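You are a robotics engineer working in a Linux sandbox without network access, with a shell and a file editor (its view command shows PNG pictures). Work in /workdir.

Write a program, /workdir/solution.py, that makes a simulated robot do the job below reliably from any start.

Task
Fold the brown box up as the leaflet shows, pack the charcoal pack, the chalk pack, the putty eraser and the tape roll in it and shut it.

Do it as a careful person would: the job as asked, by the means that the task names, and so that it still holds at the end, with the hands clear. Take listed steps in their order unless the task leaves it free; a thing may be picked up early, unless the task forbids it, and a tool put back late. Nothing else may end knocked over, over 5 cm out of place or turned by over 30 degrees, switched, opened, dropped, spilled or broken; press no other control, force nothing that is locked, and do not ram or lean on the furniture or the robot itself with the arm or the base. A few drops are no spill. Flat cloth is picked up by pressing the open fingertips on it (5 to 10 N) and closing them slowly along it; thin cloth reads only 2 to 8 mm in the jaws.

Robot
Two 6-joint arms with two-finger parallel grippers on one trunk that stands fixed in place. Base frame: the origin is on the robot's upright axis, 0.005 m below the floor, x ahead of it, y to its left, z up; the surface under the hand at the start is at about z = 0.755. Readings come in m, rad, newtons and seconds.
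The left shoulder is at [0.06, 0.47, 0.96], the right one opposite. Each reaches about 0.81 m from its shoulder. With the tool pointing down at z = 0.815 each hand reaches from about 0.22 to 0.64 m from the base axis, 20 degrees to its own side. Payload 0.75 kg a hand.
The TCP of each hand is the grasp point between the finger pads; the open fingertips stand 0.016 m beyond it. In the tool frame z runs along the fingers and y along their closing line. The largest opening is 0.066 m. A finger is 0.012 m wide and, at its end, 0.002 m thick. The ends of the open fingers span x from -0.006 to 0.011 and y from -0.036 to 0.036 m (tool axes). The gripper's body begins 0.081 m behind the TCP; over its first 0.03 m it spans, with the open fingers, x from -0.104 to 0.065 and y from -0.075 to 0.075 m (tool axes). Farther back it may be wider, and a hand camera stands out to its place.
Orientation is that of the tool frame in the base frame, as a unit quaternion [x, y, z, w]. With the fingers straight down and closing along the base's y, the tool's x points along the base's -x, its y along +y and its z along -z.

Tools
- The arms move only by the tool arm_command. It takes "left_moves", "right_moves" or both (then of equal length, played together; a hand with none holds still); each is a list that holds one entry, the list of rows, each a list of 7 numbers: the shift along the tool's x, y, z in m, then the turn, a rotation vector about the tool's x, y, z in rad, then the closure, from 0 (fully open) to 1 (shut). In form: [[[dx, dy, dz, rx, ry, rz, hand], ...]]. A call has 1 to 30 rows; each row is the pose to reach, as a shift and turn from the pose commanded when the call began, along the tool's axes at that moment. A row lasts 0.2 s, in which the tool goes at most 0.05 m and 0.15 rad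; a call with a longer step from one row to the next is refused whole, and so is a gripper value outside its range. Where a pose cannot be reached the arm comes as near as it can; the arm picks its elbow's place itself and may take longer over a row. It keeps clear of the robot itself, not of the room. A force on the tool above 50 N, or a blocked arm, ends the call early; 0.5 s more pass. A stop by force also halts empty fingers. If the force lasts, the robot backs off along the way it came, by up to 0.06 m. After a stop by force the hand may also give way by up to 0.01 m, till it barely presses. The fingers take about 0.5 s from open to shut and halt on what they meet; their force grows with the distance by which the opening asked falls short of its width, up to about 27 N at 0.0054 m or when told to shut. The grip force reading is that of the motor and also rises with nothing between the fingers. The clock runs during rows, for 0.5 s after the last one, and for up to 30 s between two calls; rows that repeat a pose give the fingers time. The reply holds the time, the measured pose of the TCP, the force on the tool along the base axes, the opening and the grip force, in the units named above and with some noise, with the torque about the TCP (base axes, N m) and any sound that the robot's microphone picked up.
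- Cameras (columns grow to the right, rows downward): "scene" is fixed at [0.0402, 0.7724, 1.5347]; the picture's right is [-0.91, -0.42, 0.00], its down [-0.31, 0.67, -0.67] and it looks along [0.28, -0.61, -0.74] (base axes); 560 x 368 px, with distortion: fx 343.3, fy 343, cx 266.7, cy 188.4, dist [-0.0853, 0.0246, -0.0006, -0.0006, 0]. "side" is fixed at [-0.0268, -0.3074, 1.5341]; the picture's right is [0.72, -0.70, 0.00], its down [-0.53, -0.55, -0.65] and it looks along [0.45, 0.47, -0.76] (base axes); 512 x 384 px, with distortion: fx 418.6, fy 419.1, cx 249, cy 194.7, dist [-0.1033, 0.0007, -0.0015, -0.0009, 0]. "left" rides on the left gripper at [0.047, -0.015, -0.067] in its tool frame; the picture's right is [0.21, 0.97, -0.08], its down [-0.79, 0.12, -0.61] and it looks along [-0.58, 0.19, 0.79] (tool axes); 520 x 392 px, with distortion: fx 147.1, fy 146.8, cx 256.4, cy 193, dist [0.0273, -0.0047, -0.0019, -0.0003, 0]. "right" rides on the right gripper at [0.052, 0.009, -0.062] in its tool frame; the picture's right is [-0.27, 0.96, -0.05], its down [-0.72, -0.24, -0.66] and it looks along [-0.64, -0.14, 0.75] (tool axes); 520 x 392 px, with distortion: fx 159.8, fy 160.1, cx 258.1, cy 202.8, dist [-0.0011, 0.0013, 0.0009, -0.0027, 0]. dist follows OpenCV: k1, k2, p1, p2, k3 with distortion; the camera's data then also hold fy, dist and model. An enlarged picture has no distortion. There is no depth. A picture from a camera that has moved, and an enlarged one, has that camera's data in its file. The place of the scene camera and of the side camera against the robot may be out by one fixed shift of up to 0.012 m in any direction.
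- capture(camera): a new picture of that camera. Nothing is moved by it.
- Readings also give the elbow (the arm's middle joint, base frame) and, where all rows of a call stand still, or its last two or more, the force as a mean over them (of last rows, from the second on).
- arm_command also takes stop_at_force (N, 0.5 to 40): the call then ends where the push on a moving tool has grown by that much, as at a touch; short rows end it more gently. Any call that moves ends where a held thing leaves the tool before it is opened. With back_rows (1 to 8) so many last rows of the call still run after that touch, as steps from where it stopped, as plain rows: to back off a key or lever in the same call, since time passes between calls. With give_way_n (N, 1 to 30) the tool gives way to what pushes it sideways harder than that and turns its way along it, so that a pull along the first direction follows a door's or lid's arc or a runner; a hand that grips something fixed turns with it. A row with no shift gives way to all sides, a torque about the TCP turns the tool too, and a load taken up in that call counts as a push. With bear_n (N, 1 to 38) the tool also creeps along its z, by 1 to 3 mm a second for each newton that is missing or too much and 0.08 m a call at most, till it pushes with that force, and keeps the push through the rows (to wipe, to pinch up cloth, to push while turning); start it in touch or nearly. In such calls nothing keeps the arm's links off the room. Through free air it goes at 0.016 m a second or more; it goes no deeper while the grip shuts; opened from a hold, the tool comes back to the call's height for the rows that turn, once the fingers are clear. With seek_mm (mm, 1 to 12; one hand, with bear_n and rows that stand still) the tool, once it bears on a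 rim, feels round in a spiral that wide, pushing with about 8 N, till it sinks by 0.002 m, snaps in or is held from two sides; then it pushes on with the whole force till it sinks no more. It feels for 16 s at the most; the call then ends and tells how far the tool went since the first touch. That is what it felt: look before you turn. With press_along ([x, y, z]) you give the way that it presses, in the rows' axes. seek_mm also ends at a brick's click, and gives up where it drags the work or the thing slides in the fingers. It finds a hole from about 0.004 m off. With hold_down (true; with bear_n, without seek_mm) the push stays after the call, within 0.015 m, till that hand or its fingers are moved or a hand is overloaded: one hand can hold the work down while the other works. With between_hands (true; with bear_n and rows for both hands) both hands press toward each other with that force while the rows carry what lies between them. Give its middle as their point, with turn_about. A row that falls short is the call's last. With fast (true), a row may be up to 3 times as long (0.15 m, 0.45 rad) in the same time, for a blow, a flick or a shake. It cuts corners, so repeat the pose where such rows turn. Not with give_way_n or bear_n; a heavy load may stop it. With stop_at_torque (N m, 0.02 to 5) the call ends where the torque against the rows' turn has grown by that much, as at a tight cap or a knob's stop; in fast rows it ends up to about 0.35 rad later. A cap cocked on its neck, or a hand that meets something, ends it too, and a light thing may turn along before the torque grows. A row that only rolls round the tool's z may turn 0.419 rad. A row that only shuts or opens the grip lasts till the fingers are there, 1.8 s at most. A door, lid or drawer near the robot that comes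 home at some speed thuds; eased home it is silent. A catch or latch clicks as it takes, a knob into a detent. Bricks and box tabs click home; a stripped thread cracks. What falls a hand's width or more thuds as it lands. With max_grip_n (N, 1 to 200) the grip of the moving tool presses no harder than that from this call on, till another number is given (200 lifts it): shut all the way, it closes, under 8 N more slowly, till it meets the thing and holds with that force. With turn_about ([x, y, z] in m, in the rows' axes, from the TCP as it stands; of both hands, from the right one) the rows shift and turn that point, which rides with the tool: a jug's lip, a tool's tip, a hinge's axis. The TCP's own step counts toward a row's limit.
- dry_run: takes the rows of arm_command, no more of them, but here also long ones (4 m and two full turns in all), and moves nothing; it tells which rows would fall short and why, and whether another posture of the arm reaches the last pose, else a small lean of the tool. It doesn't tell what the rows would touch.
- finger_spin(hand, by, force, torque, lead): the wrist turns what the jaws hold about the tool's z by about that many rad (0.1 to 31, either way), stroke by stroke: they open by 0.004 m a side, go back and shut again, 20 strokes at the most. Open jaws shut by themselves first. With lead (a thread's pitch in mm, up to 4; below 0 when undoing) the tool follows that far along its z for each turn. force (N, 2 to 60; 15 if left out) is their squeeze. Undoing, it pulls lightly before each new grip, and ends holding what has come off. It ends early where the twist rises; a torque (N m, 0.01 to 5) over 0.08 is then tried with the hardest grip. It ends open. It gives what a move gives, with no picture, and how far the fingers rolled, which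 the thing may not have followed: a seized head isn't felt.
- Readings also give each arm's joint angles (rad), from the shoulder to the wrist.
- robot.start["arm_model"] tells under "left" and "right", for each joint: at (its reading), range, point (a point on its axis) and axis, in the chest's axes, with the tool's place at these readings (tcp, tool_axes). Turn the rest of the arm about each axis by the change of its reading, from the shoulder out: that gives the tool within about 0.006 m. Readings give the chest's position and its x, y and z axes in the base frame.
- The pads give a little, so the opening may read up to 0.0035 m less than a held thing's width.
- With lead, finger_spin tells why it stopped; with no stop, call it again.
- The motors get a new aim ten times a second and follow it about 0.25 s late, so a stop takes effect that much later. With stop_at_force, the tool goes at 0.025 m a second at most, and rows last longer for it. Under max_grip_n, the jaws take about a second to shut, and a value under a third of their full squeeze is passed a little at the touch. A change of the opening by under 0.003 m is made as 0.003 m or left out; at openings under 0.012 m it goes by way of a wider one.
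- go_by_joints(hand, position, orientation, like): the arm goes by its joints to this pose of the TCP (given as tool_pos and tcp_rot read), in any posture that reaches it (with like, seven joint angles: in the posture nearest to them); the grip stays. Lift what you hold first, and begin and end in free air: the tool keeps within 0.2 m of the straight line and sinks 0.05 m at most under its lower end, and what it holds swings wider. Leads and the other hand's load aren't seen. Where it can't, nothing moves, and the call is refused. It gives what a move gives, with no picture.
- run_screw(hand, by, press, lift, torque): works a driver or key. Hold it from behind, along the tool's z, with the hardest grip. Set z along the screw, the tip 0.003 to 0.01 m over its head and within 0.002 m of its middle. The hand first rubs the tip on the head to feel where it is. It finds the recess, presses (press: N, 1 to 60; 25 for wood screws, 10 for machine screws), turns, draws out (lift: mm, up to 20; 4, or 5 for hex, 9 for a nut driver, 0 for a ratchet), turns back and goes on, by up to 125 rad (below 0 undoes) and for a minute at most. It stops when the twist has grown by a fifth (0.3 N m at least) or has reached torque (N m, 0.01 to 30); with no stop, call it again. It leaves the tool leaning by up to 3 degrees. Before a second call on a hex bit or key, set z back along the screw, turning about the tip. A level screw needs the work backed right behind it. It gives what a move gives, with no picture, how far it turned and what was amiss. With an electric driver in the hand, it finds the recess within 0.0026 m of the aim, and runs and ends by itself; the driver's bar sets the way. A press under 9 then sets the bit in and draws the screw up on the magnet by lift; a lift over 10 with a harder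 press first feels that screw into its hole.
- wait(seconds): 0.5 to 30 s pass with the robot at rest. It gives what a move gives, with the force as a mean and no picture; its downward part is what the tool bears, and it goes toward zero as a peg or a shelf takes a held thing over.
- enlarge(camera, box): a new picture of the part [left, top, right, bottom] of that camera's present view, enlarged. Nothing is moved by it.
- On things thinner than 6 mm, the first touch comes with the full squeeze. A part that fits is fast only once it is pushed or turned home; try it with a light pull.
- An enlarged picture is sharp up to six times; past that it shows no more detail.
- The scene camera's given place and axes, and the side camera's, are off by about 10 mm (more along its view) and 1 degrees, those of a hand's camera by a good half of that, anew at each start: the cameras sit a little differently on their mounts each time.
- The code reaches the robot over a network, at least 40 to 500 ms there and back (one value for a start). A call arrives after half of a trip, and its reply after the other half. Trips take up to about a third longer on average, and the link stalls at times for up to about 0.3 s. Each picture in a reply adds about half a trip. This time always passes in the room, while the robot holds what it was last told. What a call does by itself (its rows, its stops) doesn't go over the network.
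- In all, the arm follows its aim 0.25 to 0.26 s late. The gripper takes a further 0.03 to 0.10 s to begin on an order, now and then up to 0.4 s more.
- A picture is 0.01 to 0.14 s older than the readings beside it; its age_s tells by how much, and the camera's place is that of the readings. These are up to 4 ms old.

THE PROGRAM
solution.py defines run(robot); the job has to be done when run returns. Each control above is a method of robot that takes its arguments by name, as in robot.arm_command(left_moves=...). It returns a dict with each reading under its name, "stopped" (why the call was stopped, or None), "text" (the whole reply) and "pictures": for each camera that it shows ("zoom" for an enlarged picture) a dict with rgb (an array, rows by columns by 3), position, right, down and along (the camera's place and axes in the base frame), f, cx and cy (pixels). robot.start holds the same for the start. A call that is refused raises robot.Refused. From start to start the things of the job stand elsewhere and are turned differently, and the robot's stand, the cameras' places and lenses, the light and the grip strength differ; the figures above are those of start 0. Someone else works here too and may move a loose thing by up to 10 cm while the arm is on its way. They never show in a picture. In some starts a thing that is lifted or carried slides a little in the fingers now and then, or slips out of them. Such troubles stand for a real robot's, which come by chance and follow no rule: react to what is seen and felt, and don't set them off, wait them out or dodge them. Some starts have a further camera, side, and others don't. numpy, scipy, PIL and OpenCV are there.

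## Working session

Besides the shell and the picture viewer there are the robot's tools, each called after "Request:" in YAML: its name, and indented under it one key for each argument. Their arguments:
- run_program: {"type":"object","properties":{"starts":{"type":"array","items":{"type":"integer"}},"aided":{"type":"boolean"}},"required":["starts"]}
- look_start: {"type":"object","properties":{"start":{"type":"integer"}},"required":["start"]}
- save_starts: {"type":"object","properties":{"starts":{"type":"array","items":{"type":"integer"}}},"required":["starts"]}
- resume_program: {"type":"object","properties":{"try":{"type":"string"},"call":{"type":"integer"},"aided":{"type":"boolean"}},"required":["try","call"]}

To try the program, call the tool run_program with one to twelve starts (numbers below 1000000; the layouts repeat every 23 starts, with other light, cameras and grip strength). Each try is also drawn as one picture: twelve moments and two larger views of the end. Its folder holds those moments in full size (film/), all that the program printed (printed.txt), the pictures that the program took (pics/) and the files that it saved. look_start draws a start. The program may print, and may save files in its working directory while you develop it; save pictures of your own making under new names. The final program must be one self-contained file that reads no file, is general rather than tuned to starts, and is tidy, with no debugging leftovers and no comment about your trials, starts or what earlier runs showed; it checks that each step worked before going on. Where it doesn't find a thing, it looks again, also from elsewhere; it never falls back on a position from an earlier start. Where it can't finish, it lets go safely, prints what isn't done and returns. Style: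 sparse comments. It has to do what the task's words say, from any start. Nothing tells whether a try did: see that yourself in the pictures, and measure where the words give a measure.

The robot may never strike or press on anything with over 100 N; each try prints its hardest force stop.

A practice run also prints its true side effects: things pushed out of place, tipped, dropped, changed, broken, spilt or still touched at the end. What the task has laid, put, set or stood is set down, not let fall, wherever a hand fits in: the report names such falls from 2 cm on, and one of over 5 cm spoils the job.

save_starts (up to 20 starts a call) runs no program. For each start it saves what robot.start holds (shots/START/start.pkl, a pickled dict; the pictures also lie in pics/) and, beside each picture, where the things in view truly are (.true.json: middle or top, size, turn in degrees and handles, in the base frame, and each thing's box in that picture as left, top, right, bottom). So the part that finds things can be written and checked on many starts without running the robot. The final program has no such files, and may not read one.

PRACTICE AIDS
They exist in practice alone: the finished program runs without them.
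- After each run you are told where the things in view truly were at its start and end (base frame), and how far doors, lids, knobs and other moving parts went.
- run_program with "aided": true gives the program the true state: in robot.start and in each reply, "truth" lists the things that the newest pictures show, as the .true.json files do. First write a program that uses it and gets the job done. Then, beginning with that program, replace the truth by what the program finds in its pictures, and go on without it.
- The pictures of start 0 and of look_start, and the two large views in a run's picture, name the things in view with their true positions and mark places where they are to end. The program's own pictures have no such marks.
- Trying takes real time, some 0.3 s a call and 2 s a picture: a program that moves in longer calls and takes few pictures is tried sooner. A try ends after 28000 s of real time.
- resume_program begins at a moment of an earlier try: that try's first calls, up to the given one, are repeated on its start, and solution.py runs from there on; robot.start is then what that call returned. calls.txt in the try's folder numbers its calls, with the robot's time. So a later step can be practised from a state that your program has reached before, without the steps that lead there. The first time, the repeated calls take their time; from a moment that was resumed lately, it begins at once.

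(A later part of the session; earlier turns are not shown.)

```bash
cd /workdir && cat src/arm.py src/plan.py
```

```text
class Trouble(Exception):
    pass


class Stopped(Trouble):
    pass


class OutOfReach(Trouble):
    pass


def small(x):
    return pose(rot(x[3:6]), x[:3])


FULL_GAP = 65.9 * MM
TIP = np.array([2.5, 0, 16]) * MM


class Arm:
    """Plans in true poses. Sag and friction of the soft joints are fed forward."""
    SAG = np.array([0, 3.15, 1.8, 17, 12, 0]) * 1e-3
    DRY = np.array([2.9, 9.5, 8, 3.4, 4.6, 4.2]) * 1e-3
    LOADED = np.array([0, 1.4, 0, 0, 0, 0]) * 1e-3
    STIFFNESS = np.array([43, 265, 227, 78, 37, 10.4])
    load = np.zeros((0, 3))

    def __init__(self, name, start):
        self.name = name
        self.kin = Kinematics(start['arm_model'][name], start['chest position'])
        self.offsets, self.mount = np.zeros(6), np.zeros(6)
        self.way, self.trim = np.zeros(6), np.zeros(6)
        self.shoulder_bias, self.preload, self.push = np.zeros(2), np.zeros(6), np.zeros(3)
        self.command = self.aim = None
        self.take(start)
        self.gap = self.opening

    def take(self, reply):
        n = self.name
        self.read = pose(Rotation.from_quat(reply[n + '_tcp_rot']).as_matrix(), reply[n + '_tool_pos'])
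        self.q = np.delete(reply[n + '_joint angles'], 2)
        self.opening = reply[n + '_opening']
        self.force = np.array(reply[n + '_ft_force'])

    def correction(self, q):
        return self.kin.forward(q + self.offsets) @ inv(self.kin.forward(q))

    @property
    def tool(self):
        return self.correction(self.q) @ self.read

    @property
    def goal(self):
        return self.kin.forward(self.aim)

    def blockers(self):
        """Spheres that cover what the arm hides from a camera."""
        T, _, joints = self.kin.chain(self.q + self.offsets)
        hand = [(2.5 - 0.08 * d, f * (self.opening / MM / 2 + 0.3 * d + 1), 16 - d, 5 + 0.28 * d) for d in range(2, 75, 6) for f in (-1, 1)]
        hand = np.array(hand + [(0, y, -100, 30) for y in (-50, 0, 50)] + [(-85, 0, -112, 35), (52, 0, -78, 18), (0, 0, -150, 42)]) * MM
        links = [(*(a + (b - a) * s), 0.045) for a, b in zip(joints[1:3], joints[2:4]) for s in np.linspace(0, 1, 7)]
        return np.vstack([np.c_[apply(T, hand[:, :3]), hand[:, 3]], links])

    def gravity(self, q):
        T, axes, points = self.kin.chain(q)
        torque = np.zeros(6)
        for mass, p, n in ((0.79, 0.3 * points[1] + 0.7 * points[2], 2), (0.73, 0.38 * points[2] + 0.62 * points[3], 3),
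                           (0.75, points[3] + 0.075 * T[:3, 2], 6)):
            torque[:n] += np.sum(np.cross(p - points[:n], -9.81 * mass * EZ) * axes[:n], 1)
        return torque

    def solve(self, T):
        if self.kin.margin(T) <= 0:
            raise OutOfReach(f'the {self.name} hand cannot reach {np.round(T[:3, 3], 3)}')
        return self.kin.inverse(T)

    def torque(self, q, push):
        return self.kin.jacobian(q).T @ np.r_[push, np.cross(self.kin.forward(q)[:3, :3] @ TIP, push)]

    def step_to(self, q, push):
        dq = (q - self.aim) / 0.0006
        torque = self.torque(q, push)
        preload = torque / self.STIFFNESS
        self.way = np.clip(self.way + dq + (preload - self.preload) / 0.004, -1, 1)
        self.aim, self.preload, self.push = q, preload, push
        g = self.gravity(q)
        lag = self.SAG * g - self.way * (self.DRY + self.LOADED * np.abs(g - torque))
        lag[1] += self.shoulder_bias @ [1, self.way[1]]
        T = self.kin.forward(q - self.offsets - lag + preload)
        return pose(rot(self.trim[3:]) @ T[:3, :3], T[:3, 3] + self.trim[:3])

    def halted(self):
        q = self.kin.inverse(self.read)
        self.command = self.kin.forward(q - self.SAG * self.gravity(q))

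    def relax(self):
        """Takes the present posture for the aim."""
        self.aim = self.q + self.offsets
        self.trim, self.preload, self.push = np.zeros(6), np.zeros(6), np.zeros(3)

    def error(self):
        goal, tool = self.goal, self.tool
        return np.r_[goal[:3, 3] - tool[:3, 3], rotvec(goal[:3, :3] @ tool[:3, :3].T)]


class Rig:
    def __init__(self, robot):
        self.robot = robot
        self.left, self.right = Arm('left', robot.start), Arm('right', robot.start)
        self.arms = {'left': self.left, 'right': self.right}
        self.heard = ''

    def take(self, reply):
        for arm in self.arms.values():
            arm.take(reply)
        self.heard += reply['text']

    def anchor(self, arm, T):
        reply = self.robot.go_by_joints(hand=arm.name, position=T[:3, 3].tolist(),
                                        orientation=Rotation.from_matrix(T[:3, :3]).as_quat().tolist())
        self.take(reply)
        arm.command, arm.aim = T, arm.q + arm.offsets
        arm.way, arm.trim = np.zeros(6), np.zeros(6)

    def play(self, tracks, **options):
        """tracks: per arm, equally many (joint angles, finger gap, push)."""
        rows = {arm: [] for arm in tracks}
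        last = {arm: arm.command for arm in tracks}
        for steps in zip(*tracks.values()):
            aims = {arm: (arm.step_to(q, push), gap) for arm, (q, gap, push) in zip(tracks, steps)}
            moves = [inv(last[arm]) @ T for arm, (T, _) in aims.items()]
            n = 1 + int(max(max(np.linalg.norm(D[:3, 3]) / 0.048, np.linalg.norm(rotvec(D[:3, :3])) / 0.145) for D in moves))
            for arm, (T, gap) in aims.items():
                rows[arm] += [(blend(last[arm], T, (i + 1) / n), gap) for i in range(n)]
                last[arm] = T
        done, total = 0, len(next(iter(rows.values())))
        while done < total:
            part = range(done, min(done + 30, total))
            moves = {}
            for arm in tracks:
                steps = [(inv(arm.command) @ rows[arm][i][0], rows[arm][i][1]) for i in part]
                moves[arm.name + '_moves'] = [[[*D[:3, 3].tolist(), *rotvec(D[:3, :3]).tolist(), float(np.clip(1 - gap / FULL_GAP, 0, 1))]
                                               for D, gap in steps]]
                arm.command, arm.gap = rows[arm][part[-1]]
            reply = self.robot.arm_command(**moves, **options)
            self.take(reply)
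            if 'out of reach' in reply['text']:
                for arm in tracks:
                    arm.halted()
                raise Stopped('a hand fell short of its path')
            if not reply['stopped']:
                done += len(part)
                continue
            for arm in tracks:
                arm.halted()
            if 'held thing' not in reply['stopped']:
                raise Stopped(reply['stopped'])
            done += int(re.search(r'row (\d+)', reply['stopped']).group(1))
            done = min(done, total - 1)

    def line(self, arm, poses, gap=None, step=10 * MM, rest=0, push=(0, 0, 0)):
        track, A, now, push = [], arm.goal, arm.gap, np.array(push, float)
        gaps = gap if np.ndim(gap) else [arm.gap if gap is None else gap] * len(poses)
        for B, g in zip(poses, gaps):
            D = inv(A) @ B
            n = 1 + int(max(np.linalg.norm(D[:3, 3]) / step, np.linalg.norm(rotvec(D[:3, :3])) / min(0.12, 15 * step)))
            track += [(arm.solve(blend(A, B, (i + 1) / n)), now + (g - now) * (i + 1) / n, push) for i in range(n)]
            A, now = B, g
        return track + track[-1:] * rest

    def move(self, arm, poses, gap=None, step=10 * MM, rest=0, push=(0, 0, 0), **options):
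        self.play({arm: self.line(arm, poses, gap, step, rest, push)}, **options)

    def steer(self, goals, steps=3):
        """A short move of several hands against a springy load that also makes up for their last miss. goals: per arm (pose, gap, push)."""
        for arm in goals:
            arm.trim[:3] += 0.8 * np.clip(arm.error()[:3], -6 * MM, 6 * MM)
        self.play({arm: [(arm.solve(blend(arm.goal, T, s)), arm.gap + s * (gap - arm.gap), arm.push + s * (push - arm.push))
                         for s in np.arange(1, steps + 1) / steps] for arm, (T, gap, push) in goals.items()})

    def swing(self, arm, postures, gap=None):
        track, q0 = [], arm.aim
        for q1 in postures:
            if q1 is q0 and track:
                continue
            shift = np.linalg.norm((arm.kin.forward(q1) - arm.kin.forward(q0))[:3, 3])
            n = 1 + int(max(np.linalg.norm(q1 - q0) / 0.13, shift / 0.035))
            track += [(q0 + (q1 - q0) * (i + 1) / n, arm.gap if gap is None else gap, np.zeros(3)) for i in range(n)]
            q0, swept = q1, abs(q1[1] - q0[1])
        arm.trim = np.zeros(6)
        self.play({arm: track + track[-1:] * 2})
        if swept > 0.05:
            miss = -arm.error()[2] / arm.kin.jacobian(arm.q)[2, 1]
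            arm.shoulder_bias += 0.2 * np.clip(miss, -0.008, 0.008) * np.array([1, arm.way[1]])

    def pause(self, arm):
        self.play({arm: [(arm.aim, arm.gap, arm.push)] * 2})

    def nudge(self, arm, twist):
        J = arm.kin.jacobian(arm.aim)
        dq = J.T @ np.linalg.solve(J @ J.T + 1e-5 * np.eye(6), twist)
        arm.way = np.clip(arm.way + dq / 0.0006, -1, 1)
        arm.trim += twist
        self.pause(arm)

    def settle(self, arm, tolerance=0.8 * MM, axes=(1, 1, 1), tries=3):
        for _ in range(tries):
            e = arm.error()[:3] * axes
            if np.abs(e).max() < tolerance:
                break
            self.nudge(arm, np.r_[np.clip(e, -0.01, 0.01), 0, 0, 0])


def hand_pose(tip, closing, lean=(0, 0, 0), finger=0, gap=0.0):
    """Tool pose with a fingertip (0: their middle) at tip. The jaws close along closing; the wrist leans toward lean by its length."""
    y = unit([closing[0], closing[1], 0])
    R = rot(np.cross(EZ, lean)) @ np.c_[np.cross(y, -EZ), y, -EZ]
    return pose(R, tip - R @ (TIP + EY * finger * gap / 2))


def hand_spheres():
    """x, y, z, radius in the tool frame, and how far each moves along y with the finger gap."""
    spheres = []
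    for depth, r in ((1, 1), (8, 2.5), (17, 4), (28, 6), (42, 8), (58, 11), (76, 15)):
        for x in (r - np.clip(2.3 + 0.384 * depth, 6, 28), np.clip(7.3 + 0.23 * depth, 11, 23) - r):
            spheres += [(x, f * (0.123 * depth + r), 16 - depth, r, f * 500) for f in (-1, 1)]
    spheres += [(x, y, -96, 16, 0) for x in (-16, 16) for y in (-60, -36, -12, 12, 36, 60)]
    spheres += [(-52, 0, -108, 20, 0), (-90, 0, -112, 31, 0), (52, 0, -73, 17, 0)] + [(0, 0, z, 38, 0) for z in (-135, -168, -200)]
    return np.array(spheres) * MM


SPHERES = hand_spheres()
FINGER_ENDS, FINGERS = 12, 28
TRUNK_FRONT, TRUNK_TOP = 0.19, 0.86


def solid_distance(frames, low, high, points):
    local = (points - frames[:, None, :3, 3]) @ frames[:, :3, :3]
    return np.linalg.norm(np.maximum(np.maximum(low[:, None] - local, local - high[:, None]), 0), axis=2).min(0)


def trunk_distance(points):
    return np.hypot(np.maximum(points[:, 0] - TRUNK_FRONT, 0), np.maximum(points[:, 2] - TRUNK_TOP, 0))


def raised(T, height):
    return pose(None, EZ * height * MM) @ T


def backed(T, distance):
    return T @ pose(None, -EZ * distance * MM)


class Mover:
    """Moves the arms clear of the table, the trunk, the box, the things and each other."""

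    def __init__(self, robot):
        self.rig = Rig(robot)
        self.left, self.right = self.rig.left, self.rig.right
        self.box = self.board = None
        self.things = {}
        self.far_limit = 0.63
        self.chance = np.random.default_rng(0)

    def other(self, arm):
        return self.right if arm is self.left else self.left

    @property
    def table(self):
        return self.box.T[2, 3] - HALF_CARD

    @staticmethod
    def shape(arm, q, gap):
        T, _, joints = arm.kin.chain(q)
        hand = apply(T, SPHERES[:, :3] + np.outer(SPHERES[:, 4] * gap, EY))
        forearm = joints[3] + np.outer(np.linspace(0.1, 1, 8), joints[2] - joints[3])
        return np.vstack([hand, forearm, apply(T, arm.load)]), np.r_[SPHERES[:, 3], np.full(8, 0.046), np.zeros(len(arm.load))]

    def clearance_test(self, arm, touching=False, box=None, beside=None):
        """Gives the least distance of a posture from all obstacles. When touching, the fingers may meet box and table."""
        other = self.other(arm)
        there, radii = map(np.concatenate, zip(*[self.shape(other, q, FULL_GAP) for q in beside or [other.aim]]))
        frames = (box or self.box).frames()
        solids = [*self.things.values(), self.board or Thing(pose(), np.zeros(3))]
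        things, sizes = np.array([t.T for t in solids]), np.array([t.size for t in solids]) / 2
        ends, fingers = (FINGER_ENDS, FINGERS) if touching else (0, 0)

        def clearance(q, gap):
            P, r = self.shape(arm, q, gap)
            height = P[:, 2] - self.table
            return min((height - r)[ends:].min() + 0.01 * touching,
                       (trunk_distance(P) - r).min(),
                       (self.far_limit + 0.25 * height - P[:, 0] - r).min(),
                       (np.linalg.norm(P[:, None] - there, axis=2) - r[:, None] - radii).min() - 0.012,
                       (solid_distance(frames, PANEL_LOW, PANEL_HIGH, P[fingers:]) - r[fingers:]).min(),
                       (solid_distance(things, -sizes, sizes, P[ends:]) - r[ends:] - 0.01 * (r[ends:] > 0.0155)).min())
        return clearance

    def can_push(self, arm, T, push):
        """A push takes a command well beyond the pose, and that too has to stay clear of the trunk."""
        if arm.kin.margin(T) <= 0:
            return False
        P, r = self.shape(arm, arm.solve(T) + arm.torque(arm.solve(T), push) / arm.STIFFNESS, 0)
        return (trunk_distance(P) - r).min() > -0.005

    def ease(self, arm, poses, gap, clearance):
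        """1 if the arm gets through these poses with room to spare, below 0 if it does not."""
        score, last = 1.0, None
        for T in poses:
            margin = arm.kin.margin(T)
            if margin < 0.08:
                return -1.0
            q = arm.kin.inverse(T)
            if last is not None and np.abs(q - last).max() > 1.6:
                return -1.0
            score, last = min(score, (margin - 0.08) / 0.25, clearance(q, gap) / 0.012), q
        return score

    def ranked(self, arm, options, poses_of, gap=FULL_GAP, box=None, beside=None, touching=True):
        """options: (cost, option). Yields those whose poses the arm gets through, cheap and easy ones first."""
        clearance = self.clearance_test(arm, touching, box, beside)
        found = []
        for cost, option in sorted(options, key=lambda o: o[0]):
            while found and found[-1][0] >= 1 - cost:
                yield found.pop()[1]
            score = self.ease(arm, poses_of(option), gap, clearance)
            if score > 0:
                found = sorted(found + [(score - cost, option)], key=lambda o: o[0])
        yield from (option for _, option in reversed(found))

    def choose(self, arm, *args, **keys):
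        for option in self.ranked(arm, *args, **keys):
            return option
        raise OutOfReach(f'no posture of the {arm.name} arm suits this step')

    def choose_both(self, arm, options, poses_of, other_options, other_poses_of, meanwhile=slice(None), box=None):
        """An option for each arm such that the other one keeps clear of this one's poses."""
        for option in self.ranked(arm, options, poses_of, 25 * MM, box):
            beside = [arm.solve(T) for T in poses_of(option)[meanwhile]]
            for second in self.ranked(self.other(arm), other_options, other_poses_of, 0, box, beside):
                return option, second
        raise OutOfReach('the hands are in each other\'s way')

    def home(self, arm):
        return hand_pose(arm.kin.shoulder + [0.2, 0.17 * arm.kin.sense, 0.13], EY)

    def travel(self, arm, T, gap=None):
        gap = arm.gap if gap is None else gap
        clearance, wide = self.clearance_test(arm), max(gap, arm.gap)
        q0, q1 = arm.aim, arm.solve(T)
        needed = min(0.02, clearance(q0, wide) - 0.002, clearance(q1, wide) - 0.002)

        def free(a, b):
            n = 2 + int(np.linalg.norm((b - a) * [1, 1, 1, 0.5, 0.5, 0.3]) / 0.03)
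            return all(clearance(a + (b - a) * i / n, wide) >= needed for i in range(n, 0, -1))

        def detours(X):
            poses = [raised(X, max(0, self.table + level - X[2, 3]) / MM) for level in (0.08, 0.13, 0.2, 0.3)] + [backed(X, 60), self.home(arm)]
            poses += [shifted(raised(X, 60), self.chance.normal(0, 1, 6) * np.repeat([0.05, 0.25], 3) * (1 + i / 60)) for i in range(90)]
            return (arm.kin.inverse(X) for X in poses if arm.kin.margin(X) > 0.03)

        if free(q0, q1):
            return self.rig.swing(arm, [q1], gap)
        outward, inward = [q0], [q1]
        for a, b in zip(detours(arm.goal), detours(T)):
            pairs = []
            if free(q0, a):
                pairs, outward = [(a, q) for q in inward[:12]], outward + [a]
            if free(q1, b):
                pairs, inward = pairs + [(q, b) for q in outward[:12]], inward + [b]
            for pair in pairs:
                if free(*pair):
                    return self.rig.swing(arm, [*pair, q1], gap)
        raise OutOfReach(f'the {arm.name} arm finds no free way')

    def park(self, arm):
        if not np.allclose(arm.goal, self.home(arm), atol=1e-3):
            self.travel(arm, self.home(arm), FULL_GAP)

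    def approach(self, arm, T, gap, distance=55, short=8):
        self.travel(arm, raised(T, distance), gap)
        self.rig.move(arm, [raised(T, short)])
        self.rig.settle(arm, axes=(1, 1, 0.5))
        self.rig.move(arm, [T], step=3 * MM)

    def touch(self, arm, T):
        """Feels down for the surface near this pose; gives the arm's readings for the lowest point of the fingertips."""
        self.approach(arm, raised(T, 8), 0, 45, 6)
        free = arm.error()[2]
        for height in np.arange(5.5, -15, -2.5):
            self.rig.move(arm, [raised(T, height)])
            if free - arm.error()[2] > 3.5 * MM:
                break
        corners = apply(arm.read, np.array([(x, y, 16) for x in (-6, 11) for y in (-2, 2)]) * MM)
        found = arm, arm.q, corners[apply(arm.correction(arm.q), corners)[:, 2].argmin()]
        self.rise(arm, 50)
        return found

    def rise(self, arm, height=60):
        self.rig.move(arm, [raised(arm.goal, height)])

    @staticmethod
    def toward_shoulder(arm, point):
        return unit((arm.kin.shoulder - point) * [1, 1, 0])

    def leaning(self, arm, tip, turn=0.0, least=0.0, way=None):
        """Fingertips at tip, the wrist leaning toward the shoulder as little as the reach allows; turn rolls the hand."""
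        way = self.toward_shoulder(arm, tip) if way is None else way
        for lean in np.arange(least, 76, 1.5):
            R = hand_pose(tip, np.cross(way, EZ), way * lean * DEG)[:3, :3] @ rot(EZ * turn * DEG)
            T = pose(R, tip - R @ TIP)
            if np.linalg.norm(T[:3, 3] - R[:, 2] * arm.kin.HAND - arm.kin.shoulder) < 0.586:
                break
        return T
```

```bash
cd /workdir && cat src/watch.py src/main.py src/shut.py
```

```text
WORK_PLACE = np.array([0.45, 0.18, 0.753])
FRONT_STATION = (0.405, 0.235)
LID_STATION = (0.40, 0.11)
PACK_STATION = (0.39, 0.01)
HAND_CAMERA = np.array([50, 0, -65]) * MM


class Stance:
    """Hand poses across a crease: x into the parent panel, z up from it (mm), roll toward the parent (degrees)."""

    def __init__(self, name, along, flip, tilt):
        self.name, self.along, self.flip, self.tilt = name, along, flip, tilt

    def at(self, box, x, z, roll, gap, finger=1):
        R = rot(EY * roll * DEG) @ rot(EX * self.tilt * DEG) @ np.c_[self.flip * EY, self.flip * EX, -EZ]
        tip = TIP + (EY * finger * self.flip * gap / 2 - EX * 8.5 * np.sign(self.tilt * self.flip)) * MM
        return box.crease(self.name, self.along) @ pose(R, np.array([x, 0, z]) * MM - R @ tip)

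    def gripping(self, box, radius, angle, lag=3):
        return self.at(box, -radius * math.cos(angle * DEG), radius * math.sin(angle * DEG), angle + lag - 90, 0)


def stances(name, places, tilts=(0, 10, -10, 20, -20, 30, -30)):
    return [(abs(along - places[0]) / 300 + abs(tilt) / 60, Stance(name, along, flip, tilt)) for along in places for flip in (1, -1) for tilt in tilts]


def endwise(box, name, along, end, radius, angle, flip):
    """Hand pose that holds a panel by one end, the fingers lying along the crease."""
    R = rot(EY * angle * DEG)
    y, z = flip * R[:, 2], -end * EY
    tool = np.c_[np.cross(y, z), y, z]
    return box.crease(name, along) @ pose(tool, -R[:, 0] * radius * MM - tool @ TIP)


class Watcher(Mover):
    """Keeps track of the box and the things."""

    def __init__(self, robot):
        super().__init__(robot)
        self.fixed = {n: View(p, np.zeros(6)) for n, p in robot.start['pictures'].items() if n in ('scene', 'side')}
        self.box, self.edge = Box(pose(None, WORK_PLACE)), None

    def at(self, u, v, w=0):
        return apply(self.box.T, np.array([u, v, w]) * MM)

    def way(self, u, v, w=0):
        return self.box.T[:3, :3] @ [u, v, w]

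    def blockers(self):
        return np.vstack([self.left.blockers(), self.right.blockers()])

    def snapshot(self, arm):
        return View(self.rig.robot.capture(camera=arm.name)['pictures'][arm.name], arm.mount, arm, self.blockers())

    def overviews(self, centre, radius):
        views = []
        for name, cam in self.fixed.items():
            size = np.array(cam.rgb.shape[1::-1])
            middle = np.clip(cam.project(centre), 20, size - 20)
            half = radius / np.linalg.norm(centre - cam.T[:3, 3]) * cam.focal * [1, 0.8]
            window = np.r_[np.maximum(middle - half, 0), np.minimum(middle + half, size)].astype(int).tolist()
            views.append(View(self.rig.robot.enlarge(camera=name, box=window)['pictures']['zoom'], cam.mount, None, self.blockers()))
        return views

    def view_from(self, arm, target, bearing, distance=0.22, slant=25):
        """Takes a hand picture of the target from about this bearing (degrees)."""
        def station(option):
            turn, slant, distance = option
            way = rot(EZ * (bearing + turn) * DEG) @ EX
            T = hand_pose(target, np.cross(way, EZ), way * (slant - 10) * DEG)
            eye = target + distance * (math.sin(slant * DEG) * way + math.cos(slant * DEG) * EZ)
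            return [pose(T[:3, :3], eye - T[:3, :3] @ HAND_CAMERA)]

        options = [(abs(turn) / 100 + abs(more) / 60 + 6 * far, (turn, slant + more, distance + far))
                   for turn in range(-180, 180, 20) for more in (0, -15, 15, 30) for far in (0, 0.05, 0.1, 0.18)]
        self.travel(arm, station(self.choose(arm, options, station, touching=False))[0], FULL_GAP)
        return self.snapshot(arm)

    def wake(self):
        for arm in (self.left, self.right):
            self.rig.anchor(arm, pose(np.diag([-1., 1, -1]), arm.read[:3, 3] + 0.01 * EZ))

    def find_box(self):
        """Looks for the box all over the table."""
        guess = self.box = Box(pose(None, [*WORK_PLACE[:2], self.box.T[2, 3]]), self.box.angles)
        self.park(self.right)
        for bearing, shift in ((180, 0), (120, 0.12), (200, -0.12)):
            views = [self.view_from(self.left, WORK_PLACE + (0.06 + shift) * EY, bearing, 0.42, 15)] + self.overviews(WORK_PLACE, 0.55)
            scores, boxes = zip(*[search(v, guess, (0.17, 0.28), 60 * DEG, 14 * MM) for v in views])
            if max(scores) > 0.55:
                self.box = boxes[0 if scores[0] > 0.55 else np.argmax(scores)]
                return views
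        raise Trouble('the box is not to be seen')

    def survey(self):
        views = self.find_box()
        for arm, stations in ((self.left, ((0, 150, 100, 25), (-90, 120, 170, 40), (80, 130, -130, 10), (90, -110, 140, 35), (-90, -110, 60, 15),
                                           (-100, 100, -100, 30), (0, -130, 100, -15), (0, 280, -150, 30))),
                              (self.right, ((-40, -140, -100, 45), (-90, -110, -170, 35), (0, -290, -60, 20), (40, -290, -150, 25), (-60, -290, 150, 10)))):
            views += [self.view_from(arm, self.at(u, v), bearing, 0.22, slant) for u, v, bearing, slant in stations]
            self.park(arm)
        views += [self.snapshot(self.right)] + self.overviews(self.at(0, 0), 0.4)
        self.box = calibrate(views, self.box)
        self.edge = find_table_edge(views, self.box)
        self.board = find_board(views, self.box)
        close = self.board_views(((-70, 0, -90), (70, 0, -110)))
        self.board = find_board(close + views[-6:], self.box)
        self.find_things(close + views[-3:])
        touches = []
        for arm, spots in ((self.right, ((-75, -150), (30, -150), (-75, -40))), (self.left, ((-75, -120), (75, -120), (75, 120), (-75, 120)))):
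            for u, v in spots:
                options = [(abs(turn) / 900, self.leaning(arm, self.at(u, v, 1.5), turn)) for turn in (0, 90, -90)]
                for T in self.ranked(arm, options, lambda T: [T, raised(T, 50)], 0):
                    touches.append(self.touch(arm, T))
                    break
            self.park(arm)
        self.box = calibrate(views, self.box, touches)
        self.look({})
        return views

    def look(self, creases, panels=None):
        """Measures the box's place and these creases (name: expected angle, and by how much it may differ)."""
        expected, spreads = ({k: pair[i] for k, pair in creases.items()} for i in (0, 1))
        for bearings, enough in (((215, 125), 0.66), ((170, 80, 250), 0.6), ((215, 125), 0.5)):
            guess = self.box = self.box.bent(expected)
            target = np.mean([guess.point(k, *PANELS[k][3].mean(0) / MM) for k in panels or creases or ['base']], 0)
            views = [self.view_from(self.left, target, bearing) for bearing in bearings] + self.overviews(self.at(0, 50, 30), 0.28)
            self.box = track(views, guess, spreads)
            share = agreement(views, self.box)
            if share > enough and np.linalg.norm((self.box.T - guess.T)[:3, 3]) < 0.05:
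                return views
            if share < 0.5:
                self.find_box()
        raise Trouble('the box does not look as it should')

    def confirm(self, name, least, creases, panels=None):
        self.look(creases, panels)
        if self.box.angles[name] < least:
            raise Trouble('a fold springs back too far')

    def resting(self, thing):
        """Puts the thing at the height of what lies under it."""
        centre = thing.T[:3, 3]
        centre[2] = self.table + 4 * MM
        if self.board_distance([centre]) == 0:
            centre[2] += 4 * MM
        elif panel_at(apply(inv(self.box.T), centre)[:2]) != 0:
            centre[2] -= 3 * MM
        centre[2] += thing.size[2] / 2 - 0.5 * MM
        return thing

    def find_things(self, views):
        step = 3 * MM
        points = grid((0.18, -0.42), (0.78, max(self.box.T[1, 3], 0.1) + 0.2), step, self.table + 24 * MM)
        flat = points.reshape(-1, 3)
        near = np.linalg.norm(flat - self.box.T[:3, 3], axis=1) < 0.24
        near |= self.board.distance(flat) < 0.13 if self.board else True
        allowed = (near & (flat[:, 0] > self.edge[0] + self.edge[1] * flat[:, 1])).reshape(points.shape[:2])
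        self.things = {}
        for name in KINDS:
            for guess in islice(spot_thing(views, name, self.box, points, step, allowed), 3):
                thing, clearness = fit_thing(views, name, self.resting(guess), self.box)
                if clearness > 0.6:
                    self.things[name] = thing
                    break

    def board_views(self, stations):
        middle = self.board.T[:3, 3] if self.board else self.at(0, -250)
        views = [self.view_from(self.right, middle + np.array([x, y, 0]) * MM, bearing, 0.27, 20) for x, y, bearing in stations]
        self.park(self.right)
        return views

    def look_for_things(self):
        self.park(self.right)
        views = self.look({})
        self.park(self.left)
        for stations in (((-70, 0, -90), (70, 0, -110)), ((-130, -70, -140), (130, -70, -150), (-130, 90, -60), (130, 90, -110))):
            views += self.board_views(stations)
            self.find_things(views)
            if len(self.things) == len(KINDS):
                return views
        raise Trouble('not to be seen: ' + ', '.join(KINDS.keys() - self.things.keys()))

    def station(self, wish):
        """The place nearest to the wished one where the box stands on the table, clear of the board."""
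        P = apply(inv(self.box.T), placed(self.box.frames()[EDGE_PANEL], EDGE_POINT))[::4]
        corners = np.array([(-91.5, -96.5, 0), (-91.5, 96.5, 0)]) * MM
        options = [(x, y, yaw) for x in np.arange(-0.01, 0.12, 0.005) for y in np.arange(0, 0.25, 0.005) for yaw in range(-15, 16, 5)]
        for x, y, yaw in sorted(options, key=lambda o: math.hypot(1.5 * o[0], o[1], 0.002 * o[2])):
            T = pose(rot(EZ * yaw * DEG), [wish[0] + x, wish[1] + y, self.box.T[2, 3]])
            near = apply(T, corners)
            if (near[:, 0] - self.edge[0] - self.edge[1] * near[:, 1]).min() > 4 * MM and self.board_distance(apply(T, P)) > 22 * MM:
                return T
        return self.box.T

    def board_distance(self, points):
        return self.board.distance(points).min() if self.board else 1.0


class Job(Closer):
    def steps(self):
        """Each step of the leaflet: its name, how it is done, and the creases that it leaves in doubt if it fails."""
        yield 'finding the box', self.survey, None
        first = -1 if self.at(-114, 112)[0] > 0.315 else 1
        for name in (('side', first), ('side', -first)):
            yield 'raising the sides', partial(self.raise_side, name), {name: 25}
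        for name in (('front ear', -1), ('front ear', 1)):
            yield 'turning the front ears in', partial(self.turn_ear, name), {name: 35}
        yield 'raising the front wall', self.raise_front, {'front': 20, 'top': 5}
        yield 'folding the inner wall over', self.crease_inner, {'front': 8, 'top': 5, 'inner': 25}
        yield 'locking the front wall', self.lock_front, {'front': 8, 'top': 12, 'inner': 12}
        for name in (('back ear', -1), ('back ear', 1)):
            yield 'turning the back ears in', partial(self.turn_ear, name), {name: 35}
        yield 'raising the back wall', self.raise_back, {'back': 14}
        for step, name in product((self.start_wing, self.fold_wing), (('wing', -1), ('wing', 1))):
            yield 'folding the lid wings in', partial(step, name), {'back': 5, name: 25}
        yield 'folding the flap in', self.fold_flap, {'back': 5, 'flap': 25}
        for count in range(1, len(KINDS) + 1):
            yield 'packing the things', partial(self.pack, count), {}
        yield 'shutting the lid', self.shut, {'back': 15, 'lid': 20, 'flap': 12}

    def set_down(self, arm):
        while arm.opening > 10 * MM and arm.error()[2] > -6 * MM and apply(arm.goal, arm.load)[:, 2].min() > self.table:
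            self.rise(arm, -6)
        arm.load = np.zeros((0, 3))

    def stand_back(self):
        for arm in (self.right, self.left):
            arm.relax()
            if arm.tool[2, 3] > self.table + 0.28:
                continue
            with suppress(Trouble):
                if len(arm.load):
                    self.set_down(arm)
                self.rig.move(arm, [arm.goal], min(arm.opening + 16 * MM, FULL_GAP) if arm.opening > 1 * MM else 0, rest=3, max_grip_n=22)
                self.rig.move(arm, [backed(raised(arm.goal, 8), 45)], step=5 * MM)
            with suppress(Trouble):
                arm.relax()
                self.rise(arm, 40)
            arm.relax()
        self.park(self.right)
        self.park(self.left)

    def persist(self, step, doubts, tries=4):
        for attempt in range(tries):
            try:
                if attempt:
                    self.stand_back()
                if attempt and doubts is not None:
                    self.look({name: (self.box.angles[name], spread) for name, spread in doubts.items()})
                return step()
            except Trouble:
                if attempt == tries - 1:
                    raise


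def run(robot):
    job, task = Job(robot), 'starting'
    try:
        job.wake()
        for task, step, doubts in job.steps():
            job.persist(step, doubts)
    except (Trouble, robot.Refused) as trouble:
        print(f'Not done: {task} and the steps after it ({trouble}).')
    with suppress(Trouble, robot.Refused):
        job.stand_back()


class Closer(Loader):
    def ajar(self, opening, flap=None):
        """The box with its lid this many degrees short of shut."""
        return self.box.bent({'back': min(180 - opening, 90), 'lid': max(90 - opening, 0), 'flap': flap or self.box.angles['flap']})

    def on_lid(self, s, opening, off=0):
        place = self.ajar(opening).point('lid', 0, np.interp(opening, (40, 110), (255, 300)), -1.5 - off)
        x, _, z = apply(inv(self.box.crease('back')), place) / MM
        return s.at(self.box, x, z, np.interp(opening, (25, 90, 155), (-25, -38, -62)), 0)

    def on_flap(self, s, roll, opening, flap, off=0):
        """The lower fingertip lies on the flap, the upper one covers the lid."""
        x, _, z = apply(inv(self.box.crease('front')), self.ajar(opening, flap).point('flap', 0, 346, -1.5 - off)) / MM
        gap = (22 * math.sin(flap * DEG) + np.interp(flap, (75, 90), (5, 2))) / math.sin((opening - roll) * DEG)
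        return s.at(self.box, x, z, roll, gap, -1), gap * MM

    def shut(self):
        rig, left, right = self.rig, self.left, self.right
        first, rest = 180 - self.box.angles['back'] - self.box.angles['lid'], self.box.angles['flap']

        def pushing(s):
            return [backed(self.on_lid(s, first, 22), 35), self.on_lid(s, first, 22)] + [self.on_lid(s, a) for a in (*np.linspace(first, 40, 10), 20)]

        def catching(grip):
            return [self.on_flap(*grip, *stage)[0] for stage in ((24, rest, 20), (23, rest, 6), (19, rest + 3))]

        def backing(option):
            s, roll = option
            return [s.at(self.box, x, z, roll, 0) for x, z in ((-22, 75), (-22, 36), (-2.5, 36))]

        poses = pushing(self.steady(self.ridge_holds((0, -30)), stances('back', [0]), pushing, Box(self.box.T)))
        self.travel(left, poses[0], 0)
        rig.move(left, poses[1:-1])
        rig.move(right, [raised(right.goal, 12), backed(raised(right.goal, 12), 60)], step=5 * MM)
        rig.move(left, poses[-1:], step=5 * MM)
        self.box = self.ajar(20)
        grip = self.choose(right, [(cost - roll / 12, (s, roll)) for cost, s in stances('front', (0, -20), (0, 10, -10)) for roll in range(-20, -61, -5)], catching, 35 * MM)
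        poses = catching(grip)
        self.travel(right, poses[0], self.on_flap(*grip, 19, rest)[1])
        rig.move(right, poses[1:2])
        rig.settle(right)
        rig.move(right, poses[2:], step=3 * MM)
        self.rise(left, 40)
        options = [(cost + abs(roll + 40) / 60, (s, roll)) for cost, s in stances('back', [grip[0].along]) for roll in (-30, -40, -50)]
        behind = backing(self.choose(left, options, backing, 0))
        self.travel(left, behind[0], 0)
        rig.move(left, behind[1:2])
        rig.settle(left)
        rig.move(left, behind[2:], step=3 * MM)
        for opening, flap in [*zip(np.linspace(19, 16, 8), np.linspace(rest + 6, 106, 8)), (15, 107), (13.5, 107), (12, 106), (10, 104), (8, 102)]:
            push = self.way(0, 3.5 * min((flap - rest) / (100 - rest), 1))
            rig.steer({right: (*self.on_flap(*grip, opening, flap), push), left: (behind[2], 0, -push)})
        rig.move(left, behind[1::-1], step=5 * MM)
        rig.move(right, [shifted(right.goal, np.r_[self.way(0, -30, 25) * MM, 0, 0, 0])], step=3 * MM)
        self.box = self.ajar(9, 95)
        self.withdraw(right)
        self.press_lid()

    def press_lid(self):
        arm, spot = self.left, self.at(0, -62, 46.5)
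        T = self.choose(arm, [(abs(turn) / 900, self.leaning(arm, spot, turn)) for turn in (0, 90, -90)], lambda T: [raised(T, 70), T], 0)
        self.approach(arm, T, 0, 70, 40)
        for force in (2, 4, 6, 9, 12, 16):
            if arm.error()[2] > -1 * MM:
                break
            self.rig.move(arm, [T], push=-force * EZ, rest=1)
        self.dwell(10)
        self.box = self.ajar(0, 88)
        self.withdraw(arm)
```

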